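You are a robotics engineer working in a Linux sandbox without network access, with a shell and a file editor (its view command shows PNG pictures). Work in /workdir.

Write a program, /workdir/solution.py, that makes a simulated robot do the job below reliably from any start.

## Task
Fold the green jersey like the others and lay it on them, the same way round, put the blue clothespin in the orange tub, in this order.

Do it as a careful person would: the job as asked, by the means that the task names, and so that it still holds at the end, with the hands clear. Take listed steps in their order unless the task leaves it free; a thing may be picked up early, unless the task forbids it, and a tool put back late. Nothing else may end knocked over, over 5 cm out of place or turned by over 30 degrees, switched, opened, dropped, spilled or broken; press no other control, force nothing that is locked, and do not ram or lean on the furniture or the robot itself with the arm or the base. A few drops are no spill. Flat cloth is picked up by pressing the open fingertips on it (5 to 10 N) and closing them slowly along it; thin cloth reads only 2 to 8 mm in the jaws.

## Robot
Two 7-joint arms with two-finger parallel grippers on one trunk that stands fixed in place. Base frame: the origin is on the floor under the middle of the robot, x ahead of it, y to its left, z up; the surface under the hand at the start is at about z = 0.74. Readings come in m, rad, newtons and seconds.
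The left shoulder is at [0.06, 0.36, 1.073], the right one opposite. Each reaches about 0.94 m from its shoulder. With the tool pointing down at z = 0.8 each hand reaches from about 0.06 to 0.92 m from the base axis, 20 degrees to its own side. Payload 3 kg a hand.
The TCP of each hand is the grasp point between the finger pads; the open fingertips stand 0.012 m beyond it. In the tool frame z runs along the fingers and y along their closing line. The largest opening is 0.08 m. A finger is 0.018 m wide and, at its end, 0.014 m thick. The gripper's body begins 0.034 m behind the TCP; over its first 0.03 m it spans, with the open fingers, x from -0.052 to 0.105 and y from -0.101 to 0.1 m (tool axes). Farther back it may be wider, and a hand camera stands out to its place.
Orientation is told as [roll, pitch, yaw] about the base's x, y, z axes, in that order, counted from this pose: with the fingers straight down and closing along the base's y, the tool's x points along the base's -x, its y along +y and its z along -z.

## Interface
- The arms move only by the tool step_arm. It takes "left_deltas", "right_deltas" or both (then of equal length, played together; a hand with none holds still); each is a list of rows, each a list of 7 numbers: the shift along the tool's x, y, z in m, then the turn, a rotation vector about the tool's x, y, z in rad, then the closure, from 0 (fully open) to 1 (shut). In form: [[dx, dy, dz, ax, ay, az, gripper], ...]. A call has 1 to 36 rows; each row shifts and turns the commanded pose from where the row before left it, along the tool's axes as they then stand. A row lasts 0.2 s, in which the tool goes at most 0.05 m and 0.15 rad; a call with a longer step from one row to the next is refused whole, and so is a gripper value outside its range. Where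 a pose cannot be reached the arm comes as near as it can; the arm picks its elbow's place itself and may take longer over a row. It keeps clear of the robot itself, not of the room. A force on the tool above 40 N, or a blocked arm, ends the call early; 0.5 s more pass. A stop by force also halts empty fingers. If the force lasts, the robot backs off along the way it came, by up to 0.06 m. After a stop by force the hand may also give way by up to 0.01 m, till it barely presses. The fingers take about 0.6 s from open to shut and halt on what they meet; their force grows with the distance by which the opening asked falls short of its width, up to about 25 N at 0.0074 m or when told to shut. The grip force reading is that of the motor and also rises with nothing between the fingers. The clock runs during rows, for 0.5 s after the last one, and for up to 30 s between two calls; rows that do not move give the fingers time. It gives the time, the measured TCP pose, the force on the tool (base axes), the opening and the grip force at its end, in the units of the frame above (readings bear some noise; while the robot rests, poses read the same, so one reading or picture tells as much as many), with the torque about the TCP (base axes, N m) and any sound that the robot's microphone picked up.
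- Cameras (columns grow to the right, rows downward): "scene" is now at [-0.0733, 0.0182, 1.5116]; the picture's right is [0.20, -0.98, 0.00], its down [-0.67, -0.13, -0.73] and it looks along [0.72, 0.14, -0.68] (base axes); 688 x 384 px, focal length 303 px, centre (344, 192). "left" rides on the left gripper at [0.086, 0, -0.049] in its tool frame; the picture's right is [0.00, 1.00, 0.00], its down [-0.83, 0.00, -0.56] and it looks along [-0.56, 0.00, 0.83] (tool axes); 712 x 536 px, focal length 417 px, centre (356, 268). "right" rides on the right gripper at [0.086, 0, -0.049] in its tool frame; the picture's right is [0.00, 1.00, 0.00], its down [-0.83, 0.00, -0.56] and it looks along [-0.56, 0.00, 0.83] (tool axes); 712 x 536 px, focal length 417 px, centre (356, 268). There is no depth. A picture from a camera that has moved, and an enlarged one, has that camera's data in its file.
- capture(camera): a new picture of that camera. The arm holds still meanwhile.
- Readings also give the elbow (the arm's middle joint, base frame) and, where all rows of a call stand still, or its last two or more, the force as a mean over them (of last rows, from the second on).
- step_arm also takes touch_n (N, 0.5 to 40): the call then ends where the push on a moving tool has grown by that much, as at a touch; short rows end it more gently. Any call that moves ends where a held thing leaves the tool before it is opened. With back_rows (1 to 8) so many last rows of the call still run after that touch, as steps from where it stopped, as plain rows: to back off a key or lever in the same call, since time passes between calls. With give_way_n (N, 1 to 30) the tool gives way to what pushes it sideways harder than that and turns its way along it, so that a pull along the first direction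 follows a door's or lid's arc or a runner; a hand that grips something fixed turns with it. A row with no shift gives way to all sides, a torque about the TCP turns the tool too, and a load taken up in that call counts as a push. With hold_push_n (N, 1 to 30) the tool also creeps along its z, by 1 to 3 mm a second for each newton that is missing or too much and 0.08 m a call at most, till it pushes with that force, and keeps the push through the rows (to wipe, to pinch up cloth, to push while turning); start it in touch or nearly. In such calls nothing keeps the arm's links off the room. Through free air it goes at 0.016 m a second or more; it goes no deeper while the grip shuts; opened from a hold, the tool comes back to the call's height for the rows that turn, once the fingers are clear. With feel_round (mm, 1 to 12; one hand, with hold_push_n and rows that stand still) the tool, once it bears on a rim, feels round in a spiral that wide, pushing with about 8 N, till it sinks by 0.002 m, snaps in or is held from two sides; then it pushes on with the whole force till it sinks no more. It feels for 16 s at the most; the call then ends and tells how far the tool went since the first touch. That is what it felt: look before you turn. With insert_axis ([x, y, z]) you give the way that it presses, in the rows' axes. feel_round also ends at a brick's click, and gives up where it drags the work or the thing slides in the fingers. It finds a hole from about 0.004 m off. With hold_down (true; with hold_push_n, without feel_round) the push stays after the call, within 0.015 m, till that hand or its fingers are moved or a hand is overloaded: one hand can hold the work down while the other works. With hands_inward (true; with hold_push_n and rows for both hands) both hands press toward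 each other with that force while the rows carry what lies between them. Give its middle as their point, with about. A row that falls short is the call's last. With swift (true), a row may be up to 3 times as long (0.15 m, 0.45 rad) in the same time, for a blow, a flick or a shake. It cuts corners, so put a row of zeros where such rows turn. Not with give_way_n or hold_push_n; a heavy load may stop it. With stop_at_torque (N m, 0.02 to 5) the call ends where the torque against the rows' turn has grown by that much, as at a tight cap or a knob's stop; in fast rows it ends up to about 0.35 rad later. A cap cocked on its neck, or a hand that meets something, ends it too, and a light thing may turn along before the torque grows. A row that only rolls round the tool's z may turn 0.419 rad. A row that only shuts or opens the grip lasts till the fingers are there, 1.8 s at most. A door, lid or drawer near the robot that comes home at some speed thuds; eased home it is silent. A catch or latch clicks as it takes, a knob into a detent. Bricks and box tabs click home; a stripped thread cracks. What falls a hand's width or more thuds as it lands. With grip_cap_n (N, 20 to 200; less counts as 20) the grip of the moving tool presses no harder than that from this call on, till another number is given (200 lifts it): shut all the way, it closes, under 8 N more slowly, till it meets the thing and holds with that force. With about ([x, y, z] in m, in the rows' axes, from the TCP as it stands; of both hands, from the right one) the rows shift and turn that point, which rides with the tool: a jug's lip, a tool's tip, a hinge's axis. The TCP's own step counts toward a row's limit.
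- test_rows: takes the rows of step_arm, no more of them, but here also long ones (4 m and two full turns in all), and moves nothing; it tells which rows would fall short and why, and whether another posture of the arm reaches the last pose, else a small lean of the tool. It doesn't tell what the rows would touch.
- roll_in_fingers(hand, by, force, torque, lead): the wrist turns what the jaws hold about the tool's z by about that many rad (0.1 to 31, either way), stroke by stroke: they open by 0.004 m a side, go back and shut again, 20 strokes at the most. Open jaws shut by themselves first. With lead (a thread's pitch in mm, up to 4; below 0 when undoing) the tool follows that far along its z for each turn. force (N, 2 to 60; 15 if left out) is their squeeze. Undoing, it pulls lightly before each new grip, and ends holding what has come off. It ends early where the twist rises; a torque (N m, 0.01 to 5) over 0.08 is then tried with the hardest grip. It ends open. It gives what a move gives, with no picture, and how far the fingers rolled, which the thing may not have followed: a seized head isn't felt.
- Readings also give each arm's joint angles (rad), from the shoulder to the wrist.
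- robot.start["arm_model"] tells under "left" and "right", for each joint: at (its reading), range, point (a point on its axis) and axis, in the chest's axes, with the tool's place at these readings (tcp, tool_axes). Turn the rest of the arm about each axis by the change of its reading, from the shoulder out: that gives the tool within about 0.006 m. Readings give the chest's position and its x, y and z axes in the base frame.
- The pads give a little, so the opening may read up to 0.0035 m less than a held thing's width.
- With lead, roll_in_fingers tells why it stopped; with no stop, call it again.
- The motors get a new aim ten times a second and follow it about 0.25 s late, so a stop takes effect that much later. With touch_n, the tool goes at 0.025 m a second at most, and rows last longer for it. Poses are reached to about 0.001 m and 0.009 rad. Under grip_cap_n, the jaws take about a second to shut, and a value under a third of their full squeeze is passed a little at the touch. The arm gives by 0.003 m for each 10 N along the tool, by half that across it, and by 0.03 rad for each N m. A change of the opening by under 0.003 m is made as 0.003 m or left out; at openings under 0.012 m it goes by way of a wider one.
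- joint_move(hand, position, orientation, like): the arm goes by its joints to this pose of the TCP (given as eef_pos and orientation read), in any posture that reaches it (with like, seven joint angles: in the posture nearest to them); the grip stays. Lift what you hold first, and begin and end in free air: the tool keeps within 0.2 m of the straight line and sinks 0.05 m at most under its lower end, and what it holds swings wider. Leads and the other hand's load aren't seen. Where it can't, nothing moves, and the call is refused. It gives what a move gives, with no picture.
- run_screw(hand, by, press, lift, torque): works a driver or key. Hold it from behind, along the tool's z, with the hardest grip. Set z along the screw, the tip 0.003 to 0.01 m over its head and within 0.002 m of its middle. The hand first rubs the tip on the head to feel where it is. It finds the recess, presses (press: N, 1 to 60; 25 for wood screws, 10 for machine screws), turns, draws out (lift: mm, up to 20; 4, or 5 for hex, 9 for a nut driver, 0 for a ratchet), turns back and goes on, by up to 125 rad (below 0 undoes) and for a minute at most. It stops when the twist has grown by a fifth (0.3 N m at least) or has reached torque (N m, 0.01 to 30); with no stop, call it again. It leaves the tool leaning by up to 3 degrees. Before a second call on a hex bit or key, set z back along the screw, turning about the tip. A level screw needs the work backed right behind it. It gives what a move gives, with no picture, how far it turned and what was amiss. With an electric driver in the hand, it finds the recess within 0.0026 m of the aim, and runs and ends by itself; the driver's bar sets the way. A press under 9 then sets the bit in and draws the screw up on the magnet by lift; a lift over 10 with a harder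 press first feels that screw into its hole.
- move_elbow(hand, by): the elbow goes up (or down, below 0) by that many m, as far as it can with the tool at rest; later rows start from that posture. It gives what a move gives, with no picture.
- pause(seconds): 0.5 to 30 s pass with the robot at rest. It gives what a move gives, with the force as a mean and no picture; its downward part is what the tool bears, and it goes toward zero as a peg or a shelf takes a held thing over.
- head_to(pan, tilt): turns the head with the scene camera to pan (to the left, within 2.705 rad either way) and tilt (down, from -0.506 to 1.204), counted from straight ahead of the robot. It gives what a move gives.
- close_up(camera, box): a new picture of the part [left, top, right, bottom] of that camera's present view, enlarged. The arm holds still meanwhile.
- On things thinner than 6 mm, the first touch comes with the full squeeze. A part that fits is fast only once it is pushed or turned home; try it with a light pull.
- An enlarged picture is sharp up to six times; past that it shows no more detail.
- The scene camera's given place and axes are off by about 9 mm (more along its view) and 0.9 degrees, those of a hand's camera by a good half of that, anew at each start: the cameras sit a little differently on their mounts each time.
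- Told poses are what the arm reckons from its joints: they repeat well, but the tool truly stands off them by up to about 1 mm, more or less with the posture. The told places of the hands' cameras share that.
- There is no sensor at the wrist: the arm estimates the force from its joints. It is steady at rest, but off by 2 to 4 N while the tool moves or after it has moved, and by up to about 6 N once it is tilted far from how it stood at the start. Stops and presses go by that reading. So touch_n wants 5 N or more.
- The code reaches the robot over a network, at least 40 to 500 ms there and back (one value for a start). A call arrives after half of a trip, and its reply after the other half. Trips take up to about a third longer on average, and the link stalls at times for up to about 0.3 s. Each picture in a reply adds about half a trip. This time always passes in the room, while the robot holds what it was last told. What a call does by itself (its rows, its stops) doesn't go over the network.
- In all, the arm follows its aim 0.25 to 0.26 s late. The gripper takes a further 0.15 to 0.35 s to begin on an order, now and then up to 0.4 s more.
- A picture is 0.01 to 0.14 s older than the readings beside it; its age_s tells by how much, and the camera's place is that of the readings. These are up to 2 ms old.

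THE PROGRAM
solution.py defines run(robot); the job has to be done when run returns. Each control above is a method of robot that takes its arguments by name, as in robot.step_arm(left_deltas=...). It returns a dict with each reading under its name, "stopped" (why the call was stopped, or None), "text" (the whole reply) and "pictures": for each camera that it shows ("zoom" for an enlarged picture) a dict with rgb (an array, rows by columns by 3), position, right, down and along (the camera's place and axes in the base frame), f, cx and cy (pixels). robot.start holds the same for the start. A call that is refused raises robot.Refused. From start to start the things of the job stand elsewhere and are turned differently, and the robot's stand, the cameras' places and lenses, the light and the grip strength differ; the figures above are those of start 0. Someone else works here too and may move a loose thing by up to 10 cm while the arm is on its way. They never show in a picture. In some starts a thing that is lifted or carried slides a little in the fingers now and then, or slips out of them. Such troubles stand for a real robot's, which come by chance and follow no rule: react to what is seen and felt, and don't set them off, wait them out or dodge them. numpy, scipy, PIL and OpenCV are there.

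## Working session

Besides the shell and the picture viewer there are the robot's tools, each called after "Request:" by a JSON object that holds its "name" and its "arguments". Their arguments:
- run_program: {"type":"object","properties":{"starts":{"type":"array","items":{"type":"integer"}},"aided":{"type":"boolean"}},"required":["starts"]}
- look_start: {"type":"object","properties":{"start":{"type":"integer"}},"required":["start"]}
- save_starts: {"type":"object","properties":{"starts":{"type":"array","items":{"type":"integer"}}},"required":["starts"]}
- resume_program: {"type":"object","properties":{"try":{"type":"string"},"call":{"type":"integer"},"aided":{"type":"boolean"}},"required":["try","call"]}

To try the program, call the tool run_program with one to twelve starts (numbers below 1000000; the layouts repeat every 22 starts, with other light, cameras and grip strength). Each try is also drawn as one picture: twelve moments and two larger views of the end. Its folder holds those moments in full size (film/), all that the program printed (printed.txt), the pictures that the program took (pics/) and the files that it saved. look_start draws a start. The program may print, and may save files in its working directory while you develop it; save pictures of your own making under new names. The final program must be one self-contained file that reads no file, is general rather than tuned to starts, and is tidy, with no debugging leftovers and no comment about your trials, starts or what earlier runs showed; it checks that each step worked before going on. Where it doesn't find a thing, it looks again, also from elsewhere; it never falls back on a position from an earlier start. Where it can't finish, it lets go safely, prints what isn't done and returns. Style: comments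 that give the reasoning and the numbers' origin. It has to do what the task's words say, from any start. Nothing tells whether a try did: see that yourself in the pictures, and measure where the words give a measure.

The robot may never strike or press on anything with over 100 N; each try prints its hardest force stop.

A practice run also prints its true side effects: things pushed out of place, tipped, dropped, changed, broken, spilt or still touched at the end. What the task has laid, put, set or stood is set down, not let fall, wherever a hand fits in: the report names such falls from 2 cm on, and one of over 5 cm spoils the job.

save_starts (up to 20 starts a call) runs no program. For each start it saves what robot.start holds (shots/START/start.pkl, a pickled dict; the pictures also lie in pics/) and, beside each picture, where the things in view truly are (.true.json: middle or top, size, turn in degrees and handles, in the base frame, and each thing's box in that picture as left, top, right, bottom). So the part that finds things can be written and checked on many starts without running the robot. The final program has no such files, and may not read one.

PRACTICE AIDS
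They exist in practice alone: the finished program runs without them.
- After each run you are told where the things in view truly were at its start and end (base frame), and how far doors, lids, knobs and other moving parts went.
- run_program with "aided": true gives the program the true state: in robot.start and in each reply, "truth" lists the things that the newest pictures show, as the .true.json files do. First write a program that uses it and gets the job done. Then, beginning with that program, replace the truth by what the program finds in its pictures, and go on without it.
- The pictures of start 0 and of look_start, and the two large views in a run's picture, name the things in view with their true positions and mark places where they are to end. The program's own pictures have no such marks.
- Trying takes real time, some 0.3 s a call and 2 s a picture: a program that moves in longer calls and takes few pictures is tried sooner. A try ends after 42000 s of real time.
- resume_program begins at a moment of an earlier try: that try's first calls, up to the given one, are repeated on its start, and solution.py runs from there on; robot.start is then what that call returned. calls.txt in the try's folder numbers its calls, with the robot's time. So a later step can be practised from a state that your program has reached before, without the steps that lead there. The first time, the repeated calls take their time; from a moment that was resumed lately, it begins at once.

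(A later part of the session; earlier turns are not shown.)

```bash
cd /workdir; sed -n 1,480p src/b_job.py
```

```text
# ---------------------------------------------------------------------------- the job

# The small things: colour, size, top, and how they are gripped (height of the TCP, opening,
# least reading when held). The tub is taken by a long wall, above the pin that lies in it.
Kind = namedtuple('Kind', 'name colour size top grip_z opening least')
TUB = Kind('the orange tub', 'orange', TUB_SIZE, TUB_TOP, TUB_TOP - 0.002, 0.036, 0.0015)
PIN = Kind('the blue clothespin', 'blue', PIN_SIZE, PIN_TOP, TABLE + 0.016, 0.045, 0.008)

ATTEMPTS = 6
LAY_Z = 0.835
FLAT_LENGTH = COLLAR[1]
FOLD_WIDTH = 0.206                      # between the creases; it bulges to the others' 0.215 m
DIAGONAL = 0.46                         # a jersey that hangs shorter than this is tangled
GATHERED = 0.025                        # of the bundle's length, by jaws that close from 0.064 m
# At the same size the green jersey looks this much wider and longer than the red one, whose
# round edges and shaded sides do not count; and lying square on it, it looks shifted.
LOOKS_LARGER, LOOKS_SHIFTED = np.array([0.018, 0.012]), np.array([-0.004, 0.007])
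ACROSS = {'left': -90, 'right': 90}     # jaws close along x, with the cameras on the outside
HANG = np.array([0.66, 0.04, 1.48])     # the jersey, 0.56 m from tip to tip, hangs clear of all


class Job:
    def __init__(self, robot):
        self.robot, self.arms = robot, Arms(robot)
        self.pan = robot.start['head pan, tilt'][0]
        self.scene_error = np.zeros(2)  # of the scene camera, in parts of its focal length
        self.seen = {}                  # kind: where it was seen last
        self.tub_home = None            # set while the tub stands aside
        self.pile_home = None           # set while the pile is out of its place
        self.laid = None                # the green jersey in the pile's axes, once it lies there
        self.heap = self.pile = self.bundle = None
        # numpy raises ValueError where a picture shows nothing of what is to be measured.
        self.troubles = Setback, robot.Refused, ValueError

    # ------------------------------------------------------------------------ finding things

    def scene(self, box):
        picture = self.arms.picture('scene', box)
        picture['cx'] += picture['f'] * self.scene_error[0]
        picture['cy'] += picture['f'] * self.scene_error[1]
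        return picture

    def overview(self, pan):
        self.robot.head_to(pan=float(pan), tilt=0.62)
        return self.scene([114, 62, 574, 322])

    def views(self):
        """Pictures of the whole table: from the head first, then from either hand."""
        self.arms.rest()
        for turn in (0, 0.4, -0.4):
            yield self.overview(self.pan + turn)
        for hand in HANDS:
            for y in (0.6, 0.2):
                yield self.arms.look(hand, np.array([0.7, y * SIDE[hand]]), ACROSS[hand])
            self.arms.rest([hand])

    def search(self, find, name, first=None):
        """What find makes of the first picture, or else of any other; and that picture."""
        for source in ([first] if first else [], self.views()):
            for picture in source:
                found = find(picture)
                if found is not None:
                    return found, picture
        raise Setback(f'{name} was not found')

    def finder(self, kind, near, within):
        return lambda picture: find_thing(picture, kind.colour, kind.size, kind.top, near, within,
                                          self.pile)

    def locate_heap(self):
        def find(picture):
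            found = outlines(footprint(picture, 'green', TABLE + 0.005, TABLE + 0.025))
            return found[0] if found and area(found[0]) > 0.01 else None
        self.heap = rectangle(self.search(find, 'the green jersey')[0])

    def side_view(self, folded):
        """A folded jersey from close by. It is always seen from its own right side, so the
        camera's error is the same for all of them and drops out when one is laid on another."""
        return self.arms.look('right', folded.origin, folded.yaw + 90)

    def locate_pile(self):
        for _ in range(3):
            picture = self.side_view(self.pile)
            pile = find_pile(picture)
            if pile is None:
                self.pile = self.search(find_pile, 'the pile')[0]
                continue
            moved, self.pile = distance(pile.origin, self.pile.origin), pile
            if moved < 0.04:
                return
        raise Setback('the pile was not seen clearly')

    def survey(self):
        self.locate_heap()
        self.pan = np.arctan2(self.heap.origin[1], self.heap.origin[0] + 0.07)
        view = self.overview(self.pan)
        rough, seen_in = self.search(find_pile, 'the pile', view)
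        self.pile = rough
        self.locate_pile()
        # The hand camera is the truer one, so the pile serves to set the scene camera right.
        error = (pixel(seen_in, [*rough.origin, PILE_TOP])
                 - pixel(seen_in, [*self.pile.origin, PILE_TOP])) / seen_in['f']
        if seen_in is view and np.linalg.norm(error) < 0.045:
            self.scene_error = error
            view['cx'] += view['f'] * error[0]
            view['cy'] += view['f'] * error[1]
        x, y = self.heap.origin[0], self.pile.origin[1]
        self.front = self.search(lambda picture: table_edge(picture, (x - 0.08, y + 0.15), 0, -1),
                                 "the table's front edge",
                                 self.arms.look('right', np.array([x - 0.15, y]), 90))[0]
        self.ends = [self.search(lambda picture: table_edge(
            picture, self.heap.origin + [0.1, 0.2 * way], 1, way), "the table's end", view)[0]
                     for way in (-1, 1)]
        for kind in (TUB, PIN):
            self.seen[kind] = self.search(self.finder(kind, self.heap.origin, 0.7), kind.name,
                                          view)[0]
        # The hands reach equally well with the hem at y = -0.24. It moves right, as far as the
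        # left hand allows, to leave the tub room on the table; and it keeps clear of the pile.
        self.hem = max(np.clip(self.ends[1] - 0.66, -0.34, -0.24),
                       self.pile.corners()[:, 1].max() + 0.025)
        self.arms.rest(['right'])

    # ------------------------------------------------------------------------ tub and pin

    @staticmethod
    def grip_on(kind, thing, hand):
        """Where and in which posture this hand grips the thing; None where it is too far."""
        spot = thing.origin
        if kind is TUB:
            walls = thing.world([[side * (TUB_SIZE[1] - TUB_WALL) / 2, 0] for side in (-1, 1)])
            spot = walls[np.argmin(distance(walls, SHOULDER[hand][:2]))]
        at = np.r_[spot, kind.grip_z]
        pose = reaching(hand, at, wrap(thing.yaw, bearing(hand, at), 180))
        if np.hypot(*pose[1:]) > 10:
            pose = gripping(hand, at, thing.yaw, 45) if kind is PIN else None
        return None if pose is None else (at, pose)

    def hand_for(self, thing):
        return min(HANDS, key=lambda hand: distance(thing.origin, SHOULDER[hand][:2]))

    def inspect(self, kind, hand):
        """Looks at the thing from just above, till it lies where it was thought to lie."""
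        for _ in range(4):
            guess = self.seen[kind]
            yaw = wrap(guess.yaw, bearing(hand, guess.origin), 180)
            picture = self.arms.look(hand, guess.origin, yaw, 0.2 if kind is TUB else 0.16)
            thing = self.finder(kind, guess.origin, 0.15)(picture)
            self.seen[kind] = thing or self.search(self.finder(kind, guess.origin, 0.4),
                                                   kind.name)[0]
            if thing and distance(thing.origin, guess.origin) < 0.02:
                return picture
        raise Setback(f'{kind.name} was not seen clearly')

    def take(self, kind, hand):
        """Grips the thing gently; gives the place of the grip."""
        for _ in range(3):
            self.inspect(kind, hand)
            grip = self.grip_on(kind, self.seen[kind], hand)
            if grip is None:
                raise Setback(f'{kind.name} is out of reach')
            at, pose = grip
            self.arms.move({hand: [To(at + [0, 0, 0.04], pose, kind.opening)]}, grip_cap_n=20)
            if not self.arms.move({hand: [To(at, rows=4)]}, touch_n=10):
                self.arms.move({hand: [To(gap=0)]})
                if self.arms.gap(hand) > kind.least:
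                    return at
            self.arms.release([hand], kind.opening)
        raise Setback(f'{kind.name} could not be gripped')

    def carry(self, kind, hand, goal):
        """Takes the thing and sets it down with its middle at the goal. It is carried just clear
        of the table, or of what lies in the way, so that a slip does no harm."""
        for _ in range(3):
            at = self.take(kind, hand)
            thing = self.seen[kind]
            way = polyline([thing.origin, goal])
            others = [(self.heap, HEAP_TOP), (self.pile, PILE_TOP + 0.03)]
            others += [(seen, other.top) for other, seen in self.seen.items() if other is not kind]
            lift = 0.006 + max([0] + [top - TABLE + 0.01 for other, top in others if other and
                                      other.clearance(way).min() < kind.size[0] / 2 + 0.025])
            end = at + [*(goal - thing.origin), 0]
            try:
                self.arms.move({hand: [To(at + [0, 0, lift], rows=2),
                                       To(end + [0, 0, lift], rows=2 + len(way) // 8),
                                       To(end + [0, 0, min(lift, 0.018)])]})
                self.arms.move({hand: [To(end, rows=4)]}, touch_n=8)
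            except Setback:
                self.seen[kind] = Frame(thing.origin + (self.arms.at(hand) - at)[:2], thing.yaw,
                                        thing.size)
                self.let_go()
                continue
            self.arms.release([hand], kind.opening)
            self.seen[kind] = Frame(goal, thing.yaw, thing.size)
            self.inspect(kind, hand)
            if distance(self.seen[kind].origin, goal) < 0.02:
                return
        raise Setback(f'{kind.name} could not be moved')

    def parking(self, kind):
        """A hand and a near place for a thing that is off the folding ground and off the way to
        the pile; None if it lies clear already."""
        thing = self.seen[kind]
        reach = np.ptp(thing.corners(), axis=0) / 2
        way = cKDTree(polyline([(self.front + 0.2, self.hem), self.pile.origin]))

        def room(spots):
            beside = np.maximum(self.hem - 0.1 - spots[:, 1], spots[:, 1] - self.hem - FLAT_LENGTH - 0.04)
            return np.min([beside, way.query(spots)[0] - 0.18, self.heap.clearance(spots) - 0.1],
                          axis=0) - reach[1]

        if room(thing.origin[None])[0] > 0.03:
            return None
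        spots = np.mgrid[self.front + reach[0] + 0.025:0.86:0.02,
                         self.ends[0] + 0.045:self.ends[1] - 0.045:0.005].reshape(2, -1).T
        free = room(spots) > 0
        for other, seen in self.seen.items():
            if other is not kind:       # with room for the open fingers beside either
                free &= seen.clearance(spots) > kind.size[0] / 2 + 0.04
        cost = distance(spots, thing.origin) - 3 * np.minimum(room(spots), 0.06)
        if kind is TUB:                 # at the front, to leave the pin a place behind it
            cost += 2 * spots[:, 0]
        for spot in spots[free][np.argsort(cost[free])]:
            for hand in sorted(HANDS, key=lambda hand: distance(spot, SHOULDER[hand][:2])):
                grip = distance(spot, SHOULDER[hand][:2]) < 0.78 and self.grip_on(kind, thing, hand)
                if grip and in_reach(hand, grip[0] + [*(spot - thing.origin), 0], grip[1]):
                    return hand, spot
        raise Setback(f'there is no room to put {kind.name} aside')

    def clear_table(self):
        """The jersey needs more room than there is between the pile and the tub."""
        for kind in (TUB, PIN):
            plan = self.parking(kind)
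            if plan:
                self.inspect(kind, plan[0])
                plan = self.parking(kind)
            if plan:
                if kind is TUB:
                    self.tub_home = plan[0], self.seen[TUB].origin
                self.carry(kind, *plan)
        self.arms.rest()
        for hand in HANDS:      # cloth wants the full grip again
            self.arms.move({hand: [To(self.arms.at(hand) + [0, 0, 0.005])]}, grip_cap_n=200)

    def return_tub(self):
        if self.tub_home:
            if self.heap:
                self.locate_heap()
                require(self.heap.clearance(self.tub_home[1]) > 0.07, 'the jersey lies there')
            self.carry(TUB, *self.tub_home)
            self.tub_home = None

    def pin_into_tub(self):
        hand = self.hand_for(Frame((self.seen[TUB].origin + self.seen[PIN].origin) / 2, 0))
        for _ in range(3):
            # The pin goes lengthwise into the half of the tub that the other pin leaves free.
            picture = self.inspect(TUB, hand)
            tub = self.seen[TUB]
            if self.pin_is_in(picture):
                return
            yellow = tub.local(places(footprint(picture, 'yellow', PIN_TOP)))
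            yellow = yellow[np.all(abs(yellow) < np.array(TUB_SIZE[::-1]) / 2 - TUB_WALL, axis=1)]
            spot = tub.world([-0.011 * np.sign(yellow[:, 0].mean()) if len(yellow) else 0, 0])
            at = self.take(PIN, hand)
            pose = posture(wrap(tub.yaw, bearing(hand, spot), 180))
            over, floor = TUB_TOP + 0.035, PIN.grip_z + 0.004
            try:
                self.arms.move({hand: [To([*at[:2], over], rows=2), To([*spot, over], pose, rows=6),
                                       To([*spot, TUB_TOP + 0.022], rows=2)]})
                self.arms.move({hand: [To([*spot, floor], rows=8)]}, touch_n=5)
                if self.arms.at(hand)[2] > floor + 0.016:
                    raise Setback('the pin came down on the rim')
                self.arms.release([hand], self.arms.gap(hand) + 0.008)
            except Setback:
                if self.arms.holds(hand):
                    self.arms.move({hand: [To([*spot, over]), To([*at[:2], over]), To(at, rows=4)]})
                self.let_go()
        if not self.pin_is_in(self.inspect(TUB, hand)):
            raise Setback('the clothespin did not go into the tub')

    def pin_is_in(self, picture):
        blue = self.seen[TUB].local(places(footprint(picture, 'blue', PIN_TOP)))
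        inside = np.all(abs(blue) < np.array(TUB_SIZE[::-1]) / 2 - TUB_WALL / 2, axis=1)
        return inside.sum() * CELL ** 2 > 0.3 * np.prod(PIN_SIZE)

    def let_go(self):
        """Lowers what the hands still hold till it touches, opens them, and lifts them."""
        high, low = {}, {}
        for hand in filter(self.arms.holds, HANDS):
            x, y, z = self.arms.at(hand)
            x = max(x, self.front + 0.05)
            pose = reaching(hand, [x, y, TABLE], self.arms.pose(hand)[0])
            high[hand] = [To([x, y, z + 0.01]), To([x, y, min(z + 0.01, 0.86)], pose)]
            low[hand] = [To([x, y, TABLE + 0.016])]
        if high:
            with suppress(Setback, self.robot.Refused):
                self.arms.move(high)
                self.arms.move(low, touch_n=6)
        for hand in HANDS:
            with suppress(Setback, self.robot.Refused):
                self.arms.release([hand], 0.045)
                self.arms.part()

    # ------------------------------------------------------------------------ unfolding

    def cloth(self, pictures, z=TABLE + 0.005):
        """The jersey's outline and print. Of two pictures, each serves for its own end."""
        mask = footprint(pictures[0], 'green', z)
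        if len(pictures) == 2:
            middle = (pictures[0]['position'][1] + pictures[1]['position'][1]) / 2
            column = int((MAP_CORNER[1] - middle) / CELL)
            mask[:, column:] = footprint(pictures[1], 'green', z)[:, column:]
        found = outlines(mask)
        if not found or area(found[0]) < 0.01:
            raise Setback('the jersey is not where it should be')
        return found[0], lettering(mask, found[0])

    def pictures_from(self, x, y, apart, yaws):
        ways = {}
        for hand in HANDS:
            at = [x, y + apart * SIDE[hand], 1.05]
            ways[hand] = [To(at, reaching(hand, at, yaws[hand]), OPEN)]
        self.arms.move(ways)
        return [self.arms.picture(hand) for hand in HANDS]

    def from_above(self, x, z=TABLE + 0.005):
        return self.cloth(self.pictures_from(x, self.hem + 0.235, 0.24, ACROSS), z)

    def align_cameras(self):
        """The hand cameras disagree by up to 0.02 m on the table, which would skew the folds. So
        each one looks at the flat jersey from two sides."""
        y = self.hem + 0.235
        pictures = (self.pictures_from(0.69, y, 0.24, ACROSS)
                    + self.pictures_from(self.front + 0.09, y, 0.17, dict.fromkeys(HANDS, 0)))
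        self.arms.camera_errors = camera_errors(list(zip(2 * HANDS, pictures)), self.front)

    def take_tip(self):
        """The left hand pinches the jersey's leftmost tip. Where that is too far for it, the
        right hand draws the tip nearer first."""
        tip = self.heap.origin + [0, np.ptp(self.heap.corners()[:, 1]) / 2]
        hand = None
        for _ in range(6):
            last, hand = hand, 'left' if distance(tip, SHOULDER['left'][:2]) < 0.84 else 'right'
            if last not in (None, hand):
                self.arms.rest([last])
            yaw = -70 if hand == 'left' else -90
            outline = self.cloth([self.arms.look(hand, tip - [0, 0.02], yaw, 0.24)])[0]
            near = np.min([distance(outline, SHOULDER[either][:2]) for either in HANDS], axis=0)
            outline = outline[(outline[:, 0] > self.front + 0.03) & (near < 0.84)]
            require(len(outline), 'the jersey is out of reach')
            guess, tip = tip, outline[outline[:, 1] > outline[:, 1].max() - 0.003].mean(axis=0)
            if distance(tip, guess) > 0.04:
                continue
            inward = angle(outline[distance(outline, tip) < 0.05].mean(axis=0) - tip)
            spot = tip + 0.017 * heading(inward)
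            pose = gripping(hand, [*spot, TABLE + 0.011], inward, 75)
            if pose is None:
                continue
            self.arms.pinch({hand: (spot, pose)}, spot + heading(inward), 0.045, 0.001)
            if hand == 'left':
                return
            tip = np.array([min(spot[0], 0.7), spot[1] + 0.2])
            self.arms.move({hand: [To([*spot, 0.78]), To([*tip, 0.79], rows=6), To([*tip, 0.76])]})
            self.arms.release([hand])
        raise Setback('no tip of the jersey could be taken')

    def lowest_corner(self, upper, lower):
        """The lowest point of the hanging jersey, and how broad that corner looks to the lower
        hand. This hand's camera tells its height and its x; the scene camera tells its y."""
        hold = self.arms.at(upper)

        def lowest(picture, axis, level):
            mask = cv2.morphologyEx(np.uint8(coloured(picture, 'green')), cv2.MORPH_OPEN,
                                    np.ones((3, 3)))
            # Deep shade splits the jersey's patch, and the room has greenish specks of its own.
            labels = cv2.connectedComponents(cv2.dilate(mask, np.ones((15, 15))))[1]
            sizes = np.bincount(labels.ravel(), mask.ravel())
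            jersey = mask & (sizes > 0.2 * sizes.max())[labels]
            points = sight(picture, np.argwhere(jersey)[:, ::-1], axis, level)
            points = points[distance(points[:, :2], hold[:2]) < 0.15]
            require(len(points) > 300, 'the jersey does not hang from the hand')
            z = np.sort(points[:, 2])[10]
            tip = points[points[:, 2] < z + 0.02, :2]
            x, y = tip.mean(axis=0)
            # An edge that hangs level is taken at the end that is nearer to the lower hand.
            y += SIDE[lower] * max(0, np.max(SIDE[lower] * (tip[:, 1] - y)) - 0.025)
            return np.array([x, y, z]), np.ptp(tip[:, 0])

        side = self.arms.picture(lower)
        x, _, z = lowest(side, 1, hold[1])[0]
        column, row = np.int32(pixel(self.arms.picture('scene'), [*hold[:2], z + 0.06])).tolist()
        behind = self.scene([column - 70, max(row - 40, 0), column + 70, row + 70])
        return lowest(side, 1, lowest(behind, 0, x)[0][1])

    def catch_corner(self, upper, lower):
        """The upper hand holds the jersey up, and the lower one takes the corner that hangs
        lowest. Gives the length of cloth between them. Right mirrors left."""
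        side, (x, y, z) = SIDE[upper], self.arms.at(upper)
        top, level = HANG * [1, side, 1], posture(90 * side, 75)
        self.arms.move({
            upper: [To([x, y, max(z, 0.85)]),
                    To([0.66, (y + top[1]) / 2, max(z, 1.1)], posture(-75 * side, 10, -40 * side)),
                    To(top, posture(-82 * side, 50, -40 * side))],
            lower: [To(), To([0.58, -0.40 * side, 1.14], posture(35 * side, 15, 90 * side)),
                    To([0.66, -0.26 * side, 1.04], level, 0.065)]})
        tip, breadth = self.lowest_corner(upper, lower)
        along, yaw = tool_axes(level)[:, 2], -82
        for again in range(3):
            # Jaws that close within the cloth's plane catch one layer or roll the front against
            # the back, which leaves pleats. Seen square on, a corner is 0.04 m broad or more.
            if again or breadth > 0.045:
                yaw -= 36
                self.arms.move({upper: [To(pose=posture(yaw * side, 50, -40 * side), rows=8),
                                        To(rows=4)]})
                tip = self.lowest_corner(upper, lower)[0]
            require(tip[2] > 0.85, 'the jersey hangs too low')
            # The pads close 0.02 m above the very tip, with the cloth well between them.
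            self.arms.move({lower: [To(tip + [0, 0, 0.02] - 0.092 * along, rows=3)]})
            at = self.lowest_corner(upper, lower)[0] + [0, 0, 0.02] + 0.008 * along
            require(at[2] > 0.87, 'the jersey hangs too low')
            self.arms.move({lower: [To(at, rows=3), To(gap=0)]})
            both_layers = self.arms.gap(lower) > 0.0021
            if self.arms.holds(lower) and (both_layers or lower == 'left' or again == 2):
                return distance(self.arms.at(upper), self.arms.at(lower))
            self.arms.move({lower: [To(gap=0.065), To(at - 0.14 * along, rows=3)]})
        raise Setback('the hanging corner could not be caught')

    def take_diagonal(self, trusted):
        """Gets a cuff into the left hand and the far hem corner into the right one; gives the
        length between them.

        They are each other's lowest corner. After a setback the first hold may be any point of a
        jersey that is still folded, so the hands then take turns till each has caught it anew.
        """
        self.robot.head_to(pan=0.0, tilt=0.6)
        upper, lower = HANDS if self.arms.holds('left') else HANDS[::-1]
        for _ in range(7):
            length = self.catch_corner(upper, lower)
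            if trusted and lower == 'right' and length > DIAGONAL:
                return length
            ys = {hand: SIDE[hand] * max(length / 2 - 0.03, 0.1) for hand in HANDS}
            self.arms.move(self.sweep(ys, ACROSS, [(0.64, 1.33, 8)]))
            self.arms.release([upper], 0.045, above=0.03)
            self.arms.rest([upper])
            upper, lower, trusted = lower, upper, lower == 'left'
        raise Setback('the jersey did not come undone')

    def sweep(self, ys, yaws, path):
        """Both hands, each at its own y, follow one path of (x, z, rows)."""
        ways = {hand: [] for hand in HANDS}
        for x, z, rows in path:
            for hand in HANDS:
                pose = reaching(hand, [x, ys[hand], z], yaws[hand])
                at = [x, ys[hand], max(z, TABLE + 0.012 + body_depth(pose))]
                ways[hand].append(To(at, pose, rows=rows))
        return ways

    def lay_away(self, ys, yaws, far):
        """Lowers the hanging jersey in front of the table and draws it over the front edge, which
        smooths it; the side that faced the robot comes to lie on top."""
        near = self.front - 0.05
        self.arms.move(self.sweep(ys, yaws, [(near, 1.0, 4), (near + 0.09, 0.88, 4),
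                                             (far - 0.1, 0.80, 6), (far, 0.768, 4)]))
        self.arms.release(HANDS)

    def lay_diagonal(self, length):
        """Held by a cuff and the far hem corner, the jersey hangs doubled along that diagonal.
        Laid toward the robot it shows its collar and the other sleeve; gives that outline."""
        middle, near = np.clip(-0.04, self.hem + 0.235, self.hem + 0.27), self.front - 0.05
        ys = {hand: middle + SIDE[hand] * (length - 0.025) / 2 for hand in HANDS}
        slack = {hand: ys[hand] - 0.03 * SIDE[hand] for hand in HANDS}
        self.arms.move(self.sweep(slack, ACROSS, [(0.72, 1.14, 1)]))
        # The diagonal sags by 0.07 m. It stays above the table's top, and the left hand puts its
        # end well onto the table: cloth that hangs over the edge would draw the rest after it.
        self.arms.move(self.sweep(ys, ACROSS, [(0.72, 1.14, 2), (near + 0.36, 1.07, 4),
                                               (near + 0.16, 0.87, 7), (near, LAY_Z, 5)]))
        end = [self.front + 0.12, ys['left'] - 0.04]
        self.arms.move({'left': [To([self.front + 0.02, ys['left'] - 0.01, LAY_Z], rows=2),
                                 To([*end, 0.785], rows=3), To(gap=0.03), To([*end, 0.86], rows=2),
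```

```bash
cd /workdir; sed -n 480,960p src/b_job.py
```

```text
                                 To([*end, 0.785], rows=3), To(gap=0.03), To([*end, 0.86], rows=2),
                                 To([0.69, middle + 0.24, 1.05], posture(-90), OPEN)]})
        with suppress(Setback):
            return self.cloth([self.arms.picture('left')])[0]
        return None

    def show_shoulder(self):
        """From any heap to the jersey laid along its diagonal; gives its frame and outline."""
        self.take_tip()
        for again in range(3):
            outline = self.lay_diagonal(self.take_diagonal(self.attempt == 1 and not again))
            if outline is None:
                continue
            jersey = by_sleeve(outline, self.front)
            if jersey and distance(jersey.world(HEM_CORNER), self.arms.at('right')[:2]) < 0.15:
                return jersey, outline
            require(not by_sleeve(outline * [1, -1], self.front),
                    'cuff and hem corner are in the wrong hands')
        raise Setback('the shoulder was not found')

    def spread(self):
        """Lays the jersey flat, held up by a shoulder and the hem corner below it."""
        jersey, outline = self.show_shoulder()
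        for aim in jersey.world(np.linspace(SHOULDER_HOLD, COLLAR, 9)[:-2]):   # as far out as it can
            spot = outline[np.argmin(distance(outline, aim))] - 0.018 * heading(jersey.yaw)
            pose = gripping('left', [*spot, TABLE + 0.011], jersey.yaw, 90)
            if pose is not None:
                break
        require(pose is not None, 'the shoulder is out of reach')
        pose[0] = wrap(pose[0], -130, 180)      # with the camera away from the other hand
        self.arms.pinch({'left': (spot, pose)}, jersey.origin)
        # The hand turns along with the jersey, so that the cloth is not twisted in its hold.
        self.hold_up({'left': np.clip(pose[0] + 90 - jersey.yaw, -125, -90), 'right': 90}, spot)

    def hold_up(self, yaws, spot):
        ys = {'left': self.hem + 0.40, 'right': self.hem + 0.015}
        ways = self.sweep(ys, yaws, [(self.front - 0.04, 1.2, 6), (self.front - 0.04, 1.2, 2)])
        ways['left'][0] = ways['left'][0]._replace(at=np.add(ways['left'][0].at, [0, -0.04, 0]))
        over = [0.62, ys['left'] - 0.085, 1.0]
        self.arms.move({
            'left': [To([*spot, 0.83], rows=2), To(over, reaching('left', over, yaws['left']))]
                    + ways['left'],
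            'right': [To(), To([0.58, ys['right'] - 0.01, 1.0], posture(90))] + ways['right']})
        self.lay_away(ys, yaws, max(0.845, self.front + 0.31))

    def flat_jersey(self):
        """The frame of the jersey (origin in the middle of the hem) lying flat, print up."""
        for _ in range(4):
            outline, white = self.from_above(0.69)
            shape = polyline([SEAM, COLLAR, NECK] + [mirrored(p) for p in
                             (COLLAR, SEAM, CUFF_TOP, CUFF_LOW, ARMPIT, HEM_CORNER)]
                             + [HEM_CORNER, ARMPIT])
            guess = Frame((outline[:, 0].max() - 0.18, outline[:, 1].min()), 90)
            jersey, share = match(shape, outline, [guess], self.front)
            if share < 0.6:
                break
            if not self.arms.camera_errors:
                self.align_cameras()
                continue
            uv = jersey.local(outline)
            if share > 0.72 and len(white) > 500:
                return jersey, uv
            # Print down, or not smooth: turn it over by its near side.
            u = max(crossings(uv, 1, 0.03)[0] + 0.02, self.front + 0.036 - jersey.origin[0])
            self.turn_over(jersey, uv, {'left': max(u, -0.155), 'right': u},
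                           max(0.845, self.front + 0.31))
        raise Setback('the jersey did not come to lie flat')

    # ------------------------------------------------------------------------ folding

    def turn_over(self, jersey, uv, u, far):
        """Pinches both ends of a lengthwise line, lifts, and lays the jersey down turned over. The
        strip on the near side of that line hangs down behind and ends folded on top."""
        low, high = crossings(uv, 0, u['right'])[0], crossings(uv, 0, u['left'])[1]
        require(high - low > 0.35, 'the jersey does not lie spread out')
        spots = {'left': jersey.world((u['left'], high - 0.022)),
                 'right': jersey.world((u['right'], low + 0.021))}
        spots = self.arms.pinch({hand: (spots[hand], posture(ACROSS[hand] + jersey.yaw - 90))
                                 for hand in HANDS}, jersey.world((u['right'], 0.24)))
        ys = {'right': self.hem + 0.02, 'left': self.hem + 0.02 + distance(*spots.values())}
        ways = self.sweep(ys, ACROSS, [(self.front - 0.01, 1.0, 5), (self.front - 0.04, 1.16, 4)])
        self.arms.move({hand: [To([*(spots[hand] - [0.02, 0]), 0.83], rows=3)] + ways[hand]
                        for hand in HANDS})
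        self.lay_away(ys, ACROSS, far)

    def fold_far_side(self):
        jersey, uv = self.flat_jersey()
        # The crease is measured from the collar and from the near side, which lies smoothest. It
        # forms 0.01 m inside the left hand's hold.
        hem = crossings(uv, 1, 0.03)[0] + HEM_CORNER[0] - self.width / 2
        collar = collar_offset(uv, 0.015) + 0.015
        u = {'left': collar - 0.01 - self.width / 2, 'right': np.clip(hem, -0.125, -0.075)}
        self.turn_over(jersey, uv, u, max(0.86, self.front + 0.32))

    def folded_length(self, outline, sides):
        """A frame along one or both long edges of a lengthwise fold, with its origin on the hem;
        and the outline in that frame."""
        rough = Frame((outline[:, 0].mean(), outline[:, 1].min()), 90)
        slope, offset = np.mean([edge_line(rough.local(outline), side, 0.05, 0.41)
                                 for side in sides], axis=0)
        frame = Frame(rough.world((offset, 0)), 90 - np.degrees(slope))
        uv = frame.local(outline)
        left, right = crossings(uv, 1, 0.08)
        hem = np.median([crossings(uv, 0, u)[0] for u in np.linspace(left, right, 13)[2:-2]])
        frame.origin = frame.world((0, hem))
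        return frame, frame.local(outline)

    def fold_near_side(self):
        crease, uv = self.folded_length(self.from_above(0.69)[0], [1])
        flaws = [collar_offset(uv, -self.width / 2), uv[:, 1].max() - FLAT_LENGTH,
                 crossings(uv, 1, 0.04)[0] + self.width / 2 + HEM_CORNER[0]]
        require(np.abs(flaws).max() < 0.03, 'the first side fold is crooked')
        # The second crease mirrors the first about the collar, as far as the width allows.
        self.width -= np.clip(2 * flaws[0], -0.012, 0.006)
        corner = uv[np.argmin(uv.sum(axis=1))]
        u = max(uv[:, 0].min() + 0.022, self.front + 0.028 - crease.world((0, 0.33))[0])
        sleeve = np.array([u, np.mean(crossings(uv[uv[:, 1] > 0.2], 0, u))])
        holds = {'left': sleeve, 'right': corner + [0.014, 0.018]}
        spots = {hand: (crease.world(holds[hand]), posture(ACROSS[hand] + crease.yaw - 90))
                 for hand in HANDS}
        spots = self.arms.pinch(spots, crease.world((0, 0.3)))
        # Closing from 0.04 m, the jaws gather half of that from the jersey's side.
        holds = {hand: crease.local(spots[hand]) + [0.02, 0] for hand in HANDS}
        # The jersey is drawn toward the robot first, so that both hands can reach its far side;
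        # and to the right, if the pile allows it and the right hand would not reach the collar.
        x = self.front + 0.012 + self.width
        beside = polyline(self.pile.corners()[[0, 1, 2, 3, 0]])
        free = np.max(beside[beside[:, 0] < x + 0.03, 1], initial=-1) + 0.025
        drawn = Frame((x, min(crease.origin[1], max(free, -0.15))), 90)
        ways = {}
        for hand, (u, v) in holds.items():
            radius = -self.width - u
            way = [To([*crease.world((u - 0.03, v)), 0.77], rows=2),
                   To([*drawn.world((u, v)), 0.772], posture(ACROSS[hand]), rows=6)]
            for turn in np.radians([40, 75, 105, 135]):
                place = drawn.world((-self.width - radius * np.cos(turn), v))
                way.append(To([*place, 0.757 + max(0.025, 0.8 * radius * np.sin(turn))], rows=2))
            # The bend takes up a little cloth, and the sleeve ends on top of the other one.
            short, z = (0.004, 0.772) if hand == 'left' else (0.008, 0.765)
            ways[hand] = way + [To([*drawn.world((radius - self.width - short, v)), z], rows=2)]
        self.arms.move(ways)
        cuff = self.arms.at('left')[:2]
        self.arms.release(HANDS, onward=(0.035, 0))
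        # The fingertips just brush the six layers there, which are 0.022 m thick.
        self.arms.wipe('left', cuff - [0.055, 0], cuff + [0.05, 0], TABLE + 0.033, opening=0.01)

    def strip(self):
        """The frame of the jersey folded lengthwise, and its outline in that frame."""
        outline = self.from_above(self.front + 0.13, TABLE + 0.008)[0]
        strip, uv = self.folded_length(outline, [-1, 1])
        flaws = [np.ptp(crossings(uv, 1, v)) - self.width for v in (0.03, 0.24, 0.42)]
        flaws += [collar_offset(uv, 0), uv[:, 1].max() - FLAT_LENGTH]
        require(np.abs(flaws).max() < 0.03, 'the second side fold is crooked')
        return strip, uv

    def take_shoulders(self, strip, uv):
        """Pinches both corners of the collar end. The hands are close together here: the right
        one comes in low from the robot's side and always stays under the left arm."""
        near, far = crossings(uv, 1, 0.41)
        spots = {hand: strip.world((u, crossings(uv, 0, u)[1] - 0.018))
                 for hand, u in (('left', far - 0.019), ('right', near + 0.019))}
        for toward in strip.yaw - 90 + np.arange(15, 50, 5):
            poses = {'left': posture(strip.yaw - 270), 'right': posture(toward + 180, 36, toward)}
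            if in_reach('right', [*spots['right'], TABLE + 0.012], poses['right']):
                break
        x, y = spots['right']
        self.arms.move({'left': [To([*spots['left'], 0.98], poses['left'], 0.04)],
                        'right': [To([x, -0.15, 0.93], posture(175), 0.04)]})
        self.arms.move({'right': [To([x - 0.01, y - 0.15, 0.80], posture(180, 30, -10)),
                                  To([x, y, 0.782], poses['right'])]})
        for again in range(3):      # a corner that slips out at the first lift is taken anew
            grips = {hand: (spots[hand] - 0.008 * again * strip.axes[1], poses[hand])
                     for hand in HANDS if not self.arms.holds(hand)}
            spots.update(self.arms.pinch(grips, strip.world((0, 0.3)), least=0.0018, thick=0.001,
                                         above=0.025))
            with suppress(Setback):
                self.arms.move({hand: [To([*spots[hand] - 0.008 * strip.axes[1], 0.82], rows=4)]
                                for hand in HANDS})
                return {hand: strip.local(spots[hand]) for hand in HANDS}, poses
            self.arms.move({hand: [To([*spots[hand], 0.775], rows=3)] for hand in HANDS})
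            if all(map(self.arms.holds, HANDS)):
                break
        raise Setback('the shoulders could not be lifted')

    def fold_in_half(self):
        strip, uv = self.strip()
        holds, poses = self.take_shoulders(strip, uv)
        held, length = np.mean([v for _, v in holds.values()]), uv[:, 1].max()

        def through(path, aside=0.0):
            ways = {hand: [] for hand in HANDS}
            for v, z, rows in path:
                for hand, (u, own) in holds.items():
                    at = [*strip.world((u + aside, v + own - held)), z]
                    pose = posture(strip.yaw + 90, 36 + 6 * (z > 0.9), -10)
                    if hand == 'left':
                        pose = reaching(hand, at, poses[hand][0])
                    elif v > held - 0.05:
                        pose = poses[hand]
                    ways[hand].append(To(at, pose, rows=rows))
            self.arms.move(ways)

        # Lifting the collar end by 0.2 m draws the hem 0.1 m after it. It is drawn on till the
        # left hand reaches its far corner with little lean: to y = -0.10, and farther if the table
        # stands farther off than 0.51 m.
        pull = max(0.0, self.front - 0.61 - strip.origin[1] - 0.10)
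        hem = 0.10 + pull
        through([(held, 0.95, 5), (held + pull, 0.95, 1 + int(pull / 0.025)),
                 (hem + length / 2, 0.935, 5), (hem + 0.15, 0.905, 4)])
        aside, hem = self.hem_under_hands(strip, hem)
        aside -= np.mean([u for u, _ in holds.values()])
        end = hem + length - held + 0.012
        through([(end + 0.05, 0.85, 4), (end + 0.012, 0.80, 3), (end, 0.775, 3)], aside)
        # The right hand leaves first, for the left one has to lean over its place as it wipes.
        wipe = -0.055 * heading(strip.yaw)
        self.arms.release(['right'], onward=wipe, above=0.008)
        at = self.arms.at('right')
        self.arms.move({'right': [To(at + [-0.035, -0.025, 0.008]),
                                  To(at + [-0.04, -0.11, 0.04], posture(175, 22, -40))]})
        self.arms.release(['left'], onward=wipe, pose=reaching(
            'left', self.arms.at('left') + [*wipe, 0], poses['left'][0]))
        x, y = strip.world((aside, hem + length / 4))
        self.arms.move({'right': [To([x - 0.03, y - 0.3, 1.0], posture(150))],
                        'left': [To([self.arms.at('left')[0], y + 0.05, 0.98])]})
        self.arms.rest(['left'])
        return Frame((x, y), strip.yaw - 180)

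    def hem_under_hands(self, strip, expected):
        """The middle of the hem, which wanders sideways as it is drawn along."""
        mask = footprint(self.arms.picture('right'), 'green', TABLE + 0.006)
        uv = strip.local(places(mask))
        uv = uv[(abs(uv[:, 0]) < 0.15) & (abs(uv[:, 1] - expected) < 0.08)]
        require(len(uv) > 200, 'the hem is not under the hands')
        hem = np.median([crossings(uv, 0, u)[0] for u in np.linspace(-0.06, 0.05, 11)])
        edges = np.median([crossings(uv, 1, hem + v) for v in (0.015, 0.025, 0.035)], axis=0)
        return edges.mean(), hem

    # ------------------------------------------------------------------------ onto the pile

    def folded(self, guess, z):
        """The rectangle of the folded jersey, with v toward its collar; and its outline."""
        outline = self.cloth([self.side_view(guess)], z)[0]
        return squared(outline, guess.yaw), outline

    def check_fold(self, bundle, outline):
        """The task's measures; the picture's own error is about 0.003 m."""
        self.insist(abs(bundle.size - self.pile.size - LOOKS_LARGER).max() < 0.025,
                    'the jersey is not folded to the size of the others')
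        self.insist(bundle.clearance(outline).max() < 0.018, 'a part of the jersey sticks out')
        self.insist(max(distance(outline, corner).min() for corner in bundle.corners()) < 0.042,
                    'the folded jersey is not square')

    def insist(self, condition, complaint):
        """A flaw is a reason to begin again. In the last attempt it is only reported."""
        if self.attempt == ATTEMPTS and not condition:
            print(f'Not done neatly: {complaint}.')
        else:
            require(condition, complaint)

    def drag_pile(self, goal, top):
        """Slides the pile under the open fingertips. They grip it better than the table does,
        so with 15 N it follows them, turns included."""
        pile, turn = self.pile, np.clip(wrap(goal.yaw - self.pile.yaw), -70, 70)
        goal = Frame(goal.origin, pile.yaw + turn, pile.size)
        far = max(pile, goal, key=lambda end: distance(end.origin, SHOULDER['right'][:2]))
        toward = bearing('right', far.origin)
        beyond = distance(far.origin, SHOULDER['right'][:2]) - 0.77
        spot = far.origin - np.clip(beyond, 0, 0.06) * heading(toward)
        tilt = np.hypot(*reaching('right', [*spot, PILE_TOP], toward)[1:])
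        way = []
        rows = 4 + int((distance(pile.origin, goal.origin) + 0.002 * abs(turn)) / 0.016)
        for part in (1 - np.cos(np.linspace(0, np.pi, rows))) / 2:      # no jerk at either end
            frame = Frame(pile.origin + part * (goal.origin - pile.origin), pile.yaw + part * turn)
            way.append((frame.world(far.local(spot)),
                        posture(wrap(frame.yaw - far.yaw) + toward, tilt)))
        xy, pose = way[0]
        self.arms.move({'right': [To([*xy, top + 0.1], pose, OPEN),
                                  To([*xy, top + tip_depth(pose) + 0.015], rows=3),
                                  To([*xy, top + tip_depth(pose) + 0.006], rows=3)]})
        z = self.arms.press('right', 15)
        self.arms.move({'right': [To([*xy, z], pose) for xy, pose in way[1:]]})
        self.pile = goal
        self.arms.release(['right'], OPEN)

    def fetch_pile(self, bundle):
        """Brings the pile next to the bundle, and turns its collar end toward the left hand."""
        goal = Frame((self.front + 0.10, min(-0.25, bundle.corners()[:, 1].min() - 0.19)), 25)
        self.locate_pile()
        for _ in range(3):
            before = self.pile
            self.pile_home = self.pile_home or before
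            self.drag_pile(goal, PILE_TOP)
            self.locate_pile()
            if distance(self.pile.origin, goal.origin) < 0.02 and abs(self.pile.yaw - goal.yaw) < 10:
                return
        raise Setback('the pile could not be drawn near')

    def return_pile(self):
        """Slides the pile back. Where the green jersey hides it, that shows how far it came."""
        for _ in range(3 if self.pile_home else 0):
            home, pile = self.pile_home, self.pile
            if self.laid:
                # Under the soft jersey the pile lags by 4 % of the way and 12 % of the turn.
                self.drag_pile(Frame(home.origin + 0.04 * (home.origin - pile.origin),
                                     home.yaw + 0.12 * wrap(home.yaw - pile.yaw)), PILE_TOP + 0.021)
                seen = self.folded(Frame(home.origin, home.yaw + self.laid.yaw), PILE_TOP + 0.012)[0]
                turn = Frame((0, 0), seen.yaw - self.laid.yaw)
                self.pile = Frame(seen.origin - turn.world(self.laid.origin), turn.yaw, pile.size)
            else:
                self.drag_pile(home, PILE_TOP)
                self.locate_pile()
            # The task allows 0.05 m and 30 degrees, and every slide shifts the jersey a little.
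            if distance(self.pile.origin, home.origin) < 0.035 and abs(wrap(self.pile.yaw - home.yaw)) < 20:
                self.pile_home = None
                self.arms.rest(['right'])
                break
        require(not self.pile_home, 'the pile did not go back to its place')

    def take_bundle(self, bundle, uv):
        """Scoops up both corners of the collar end; held there, no flap can fall open. The outer
        fingers come down beyond the hem, or it would stay behind."""
        holds = {}
        for hand in HANDS:
            u = -SIDE[hand] * (bundle.size[0] / 2 - 0.024)
            holds[hand] = bundle.world((u, crossings(uv, 0, u)[1] - 0.027))
        # Where the left hand has to lean, it also turns, and the right one leans as far as the
        # table's edge lets it; so their wrists stay apart.
        for tilt in range(0, 37, 3):
            toward = bundle.yaw + 90 - min(2 * tilt, 30)
            left = posture(toward - 180, tilt, toward)
            if in_reach('left', [*holds['left'], TABLE], left):
                break
        x, y = holds['right']
        steep = 38 if tilt > 3 and x < self.front + 0.075 else 30
        poses = {'left': left, 'right': posture(bundle.yaw + 90, steep)}
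        self.arms.move({'left': [To([*holds['left'], 0.98], left, 0.064)],
                        'right': [To([x, y - 0.25, 0.93], posture(0), 0.064)]})
        self.arms.move({'right': [To([x - 0.01, y - 0.1, 0.87], poses['right']), To([x, y, 0.82])]})
        self.arms.pinch({hand: (holds[hand], poses[hand]) for hand in HANDS},
                        opening=0.064, least=0.005, thick=0.002, above=0.035)
        return {hand: bundle.local(holds[hand]) for hand in HANDS}, left[0], steep

    def lay_on_pile(self, bundle, outline):
        """Lifts the bundle till it hangs, swings it round, and lays it down crease first."""
        holds, left_yaw, steep = self.take_bundle(bundle, bundle.local(outline))
        # The cloth hangs a little off the leaning jaws' middles, so the aim is set against that.
        pile = Frame(self.pile.world((-0.005, 0.006)), self.pile.yaw, self.pile.size)
        gaps = {hand: self.arms.gap(hand) for hand in HANDS}
        held, turn = np.mean([v for _, v in holds.values()]), wrap(pile.yaw - bundle.yaw)
        hang = bundle.size[1] / 2 + held - GATHERED

        def through(path):
            """Each step: the middle between the holds, the share of the turn, height and rows.
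            The hands lean so that their wrists and forearms stay apart."""
            ways = {hand: [] for hand in HANDS}
            for xy, part, z, rows in path:
                frame = Frame(xy, bundle.yaw + part * turn)
                for hand in HANDS:
                    taut = 0.004 * SIDE[hand] * part    # or the collar would sag into pleats
                    at = np.r_[frame.world(holds[hand] - [taut, held]), z]
                    pose = posture(frame.yaw + 90, steep + part * (30 - steep))
                    if hand == 'left':      # with reach to spare for wiping out the tab
                        pose = reaching(hand, at + [*0.05 * frame.axes[1], 0],
                                        left_yaw + part * turn, 24 * part)
                    ways[hand].append(To(at, pose, rows=rows))
            self.arms.move(ways)

        top = PILE_TOP + hang + 0.035
        start, end = bundle.world((0, held - 0.03)), pile.world((0, -bundle.size[1] / 2))
        through([(bundle.world((0, held - 0.005)), 0, 0.80, 3),
                 (bundle.world((0, held - 0.018)), 0, 0.91, 4), (start, 0.25, top, 5)])
        require(all(self.arms.gap(hand) > 0.65 * gaps[hand] for hand in HANDS),
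                'a part of the bundle slid out of the jaws')
        through([(start + part * (end - start), 0.25 + 0.75 * part, top, 4)
                 for part in (0.25, 0.5, 0.75, 1)])
        through([(pile.world((0, held - GATHERED - back)), 1, PILE_TOP + height, rows)
                 for back, height, rows in
                 [(hang, hang + 0.015, 3), (hang - 0.025, hang - 0.015, 3), (0.09, 0.115, 4),
                  (0.04, 0.075, 3), (0.012, 0.045, 3), (0.0, 0.03, 2)]])
        self.arms.release(HANDS, 0.04, 0.05 * pile.axes[1])
        self.arms.rest(['left'])
        self.arms.wipe('right', pile.world((0, 0.005)), pile.world((0, pile.size[1] / 2 + 0.012)),
                       PILE_TOP + 0.039, posture(pile.yaw), OPEN)

    def check_on_pile(self):
        laid, outline = self.folded(self.pile, PILE_TOP + 0.012)
        self.check_fold(laid, outline)
        sides = np.array([[-1, 0], [1, 0], [0, -1], [0, 1]]) * laid.size / 2
        edges = self.pile.local(laid.world(sides)) - LOOKS_SHIFTED
        off = abs(edges).max(axis=1) - np.repeat(self.pile.size + LOOKS_LARGER, 2) / 2
        self.insist(abs(off).max() < 0.023 and abs(wrap(laid.yaw - self.pile.yaw)) < 12,
                    'the folded jersey lies askew')
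        self.laid = Frame(self.pile.local(laid.origin), wrap(laid.yaw - self.pile.yaw))

    def take_collar(self):
        """Pinches up the collar end of the folded jersey, on the pile or else on the table."""
        for folded, z in ((self.pile, PILE_TOP), (self.bundle, TABLE)):
            green = places(footprint(self.side_view(folded), 'green', z + 0.005))
            green = green[np.all(abs(folded.local(green)) < folded.size / 2 - 0.025, axis=1)]
            if len(green) > 100:
                spot = green[np.argmin(distance(green, folded.world((0.05, 0.09))))]
                pose = reaching('right', [*spot, z], bearing('right', spot))
                self.arms.pinch({'right': (spot, pose)}, least=0.001, thick=z - TABLE + 0.003,
                                above=0.08)
                return

    def lay_aside(self):
        """After a setback, hangs the jersey from one hand and lays it out toward the left, clear
        of the front edge and the pile. The left hand then takes the tip that this hand held,
        which also mends a start with cuff and hem corner in the wrong hands."""
        holder = next(filter(self.arms.holds, HANDS), None)
        free = [hand for hand in HANDS if hand != holder]
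        self.arms.move({hand: [To(gap=0.045)] for hand in free})
        self.arms.part()
        self.arms.rest(free)
        if self.bundle and not holder:
            self.take_collar()
        self.bundle = None
        for hand in filter(self.arms.holds, HANDS):
            beside = max(self.hem, *self.pile.corners()[:, 1]) + 0.08
            first = np.array([self.front + 0.15, max(beside, -0.08) if hand == 'left' else beside])
            last = np.array([self.front + 0.12, min(self.hem + 0.42, 0.22)])
            x, y, z = self.arms.at(hand)
            way = [To([x, y, max(z, 0.95)], rows=4)]
            for xy, z in ((first, 1.33), ((first + last) / 2, 0.95), (last, 0.785)):
                way.append(To([*xy, z], reaching(hand, [*xy, z], ACROSS[hand]), rows=9))
            self.arms.move({hand: way})
            self.arms.release([hand])

    def fold_and_lay(self):
        for self.attempt in range(1, ATTEMPTS + 1):
            try:
                if self.attempt > 1:
                    self.return_pile()
                    self.locate_heap()
                self.width = FOLD_WIDTH
                self.spread()
                self.fold_far_side()
                self.fold_near_side()
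                self.bundle, outline = self.folded(self.fold_in_half(), TABLE + 0.010)
                self.check_fold(self.bundle, outline)
                self.fetch_pile(self.bundle)
                self.lay_on_pile(self.bundle, outline)
                self.check_on_pile()
                self.heap = None
                return
            except self.troubles as trouble:
                print(f'Attempt {self.attempt} at the fold: {trouble}.')
                try:
                    self.lay_aside()
                except self.troubles:
                    self.let_go()
        raise Setback('the jersey did not come out neat')


def run(robot):
    job = Job(robot)

    def done(name, step):
        try:
            step()
            return True
        except job.troubles as trouble:
            print(f'Not done: {name} ({trouble}).')
            job.let_go()
            return False

    folded = (done('find the things', job.survey) and done('make room', job.clear_table)
              and done('fold the jersey and lay it on the pile', job.fold_and_lay))
    done('put the pile back', job.return_pile)
    done('put the tub back', job.return_tub)
    if folded:
        done('put the clothespin in the tub', job.pin_into_tub)
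    else:
        print('Not done: the jersey, and the clothespin, which comes after it.')
    done('clear the hands', job.arms.rest)
```

```bash
cd /workdir; for d in src_014 src_015 src_019 src_022 src_023 src_026; do echo == $d; grep -n "wipe" $d/b_job.py | cut -c1-170; done; ls runs; ls runs/026* | head -30; cat tools/sum.sh; ls tools
```

```text
== src_014
== src_015
== src_019
545:        self.arms.wipe('left', cuff - [0.055, 0], cuff + [0.05, 0], TABLE + 0.029, opening=0.01)
724:        self.arms.wipe('right', pile.world((0, 0.005)), pile.world((0, pile.size[1] / 2 + 0.012)),
== src_022
559:        self.arms.wipe('left', cuff - [0.055, 0], cuff + [0.05, 0], TABLE + 0.029, opening=0.01)
593:        wipe = -0.055 * heading(strip.yaw)
602:                        pose = reaching(hand, at + np.r_[wipe, 0], poses[hand][0])
618:        self.arms.release(HANDS, onward=wipe)
771:        self.arms.wipe('right', pile.world((0, 0.005)), pile.world((0, pile.size[1] / 2 + 0.012)),
== src_023
589:        self.arms.wipe('left', cuff - [0.055, 0], cuff + [0.05, 0], TABLE + 0.029, opening=0.01)
647:        # The right hand leaves first, for the left one has to lean over its place as it wipes.
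648:        wipe = -0.055 * heading(strip.yaw)
649:        self.arms.release(['right'], onward=wipe, above=0.03)
652:        self.arms.release(['left'], onward=wipe, pose=reaching(
653:            'left', self.arms.at('left') + [*wipe, 0], poses['left'][0]))
805:        self.arms.wipe('right', pile.world((0, 0.005)), pile.world((0, pile.size[1] / 2 + 0.012)),
== src_026
612:        self.arms.wipe('left', cuff - [0.055, 0], cuff + [0.05, 0], TABLE + 0.029, opening=0.01)
681:        # The right hand leaves first, for the left one has to lean over its place as it wipes.
682:        wipe = -0.055 * heading(strip.yaw)
683:        self.arms.release(['right'], onward=wipe, above=0.008)
687:        self.arms.release(['left'], onward=wipe, pose=reaching(
688:            'left', self.arms.at('left') + [*wipe, 0], poses['left'][0]))
848:        self.arms.wipe('right', pile.world((0, 0.005)), pile.world((0, pile.size[1] / 2 + 0.012)),
003_start0
004_start0
004_start17
004_start19
004_start4
005_start0
005_start1
005_start11
005_start17
005_start19
005_start22
005_start26
005_start33
005_start39
005_start4
005_start41
005_start48
006_start117
006_start139
006_start161
006_start183
006_start205
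006_start227
006_start249
006_start29
006_start51
006_start7
006_start73
006_start95
007_start117
007_start139
007_start161
007_start183
007_start205
007_start29
007_start51
007_start7
007_start73
007_start95
008_start0
008_start1
008_start10
008_start11
008_start13
008_start14
008_start2
008_start20
008_start5
008_start8
009_start44
009_start46
009_start48
009_start49
009_start50
009_start51
009_start52
009_start55
009_start58
009_start61
009_start64
009_start65
010_start29
010_start51
010_start7
010_start73
010_start95
011_start51
011_start7
011_start95
012_start51
012_start7
012_start95
013_start7
013_start95
014_start271
014_start66
014_start68
014_start69
014_start70
014_start72
014_start74
014_start75
014_start82
014_start83
014_start84
014_start85
015_start103
015_start104
015_start105
015_start106
015_start293
015_start89
015_start90
015_start93
015_start94
015_start96
015_start97
015_start99
016_start104
017_start104
018_start104
019_start308
019_start309
019_start310
019_start312
019_start314
019_start315
019_start318
019_start319
019_start321
019_start322
019_start324
019_start328
020_start288
020_start299
020_start310
020_start312
020_start314
020_start315
020_start316
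020_start317
020_start318
020_start319
020_start321
020_start323
021_start288
021_start299
021_start310
021_start312
021_start314
021_start315
021_start316
021_start317
021_start318
021_start319
021_start321
021_start323
022_start330
022_start333
022_start335
022_start337
022_start340
022_start341
022_start342
022_start343
022_start344
022_start347
022_start348
022_start350
023_start352
023_start354
023_start357
023_start358
023_start360
023_start362
023_start365
023_start366
023_start368
023_start370
023_start371
023_start372
024_start101
024_start123
024_start13
024_start145
024_start167
024_start189
024_start211
024_start233
024_start255
024_start35
024_start57
024_start79
025_start101
025_start123
025_start13
025_start145
025_start167
025_start189
025_start211
025_start233
025_start255
025_start35
025_start57
025_start79
026_start374
026_start376
026_start378
026_start380
026_start381
026_start383
026_start385
026_start387
026_start388
026_start389
026_start394
026_start395
027_start397
027_start399
027_start401
027_start404
027_start406
027_start408
027_start409
027_start410
027_start412
027_start413
027_start414
027_start416
runs/026_start374:
calls.txt
film
film.png
log.txt
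pics
printed.txt
solution.py
top01_take_tip.png
top02_take_tip.png
top03_spread.png
top04_flat_jersey.png
top05_flat_jersey.png
top06_fold_near_side.png
top07_strip.png
top08_folded.png
top09_folded.png
top10_folded.png

runs/026_start376:
calls.txt
film
film.png
log.txt
pics
printed.txt
solution.py
top01_take_tip.png
top02_spread.png
top03_flat_jersey.png
#!/bin/sh
for d in $(ls -d runs/$1_start* | sort -t t -k3 -n); do s=${d##*start}; echo "== $s L$((s%22)) $(cat $d/printed.txt | head -3 | cut -c1-200)"; grep -h "^PLAN\|^FLAWS\|^CATCH\|^BUNDLE\|SETBACK\|SOFT\|^LAID\|^PILE\|^TUG\|crease \|   hold\|!! [^N]\|out of reach\|Traceback\|Error" $d/log.txt | grep -v "force on the tool changed" | sed 's/F\[[^]]*\]//g; s/q\[[^]]*\]//g; s/ends \[[^]]*\]//; s/front [0-9.]*//' | cut -c1-${2:-230}; done
ed.py
ends.py
fake.py
hangs.py
lg.py
mont.py
pic.py
pics.py
seq.py
sum.sh
tops.py
topv.py
```

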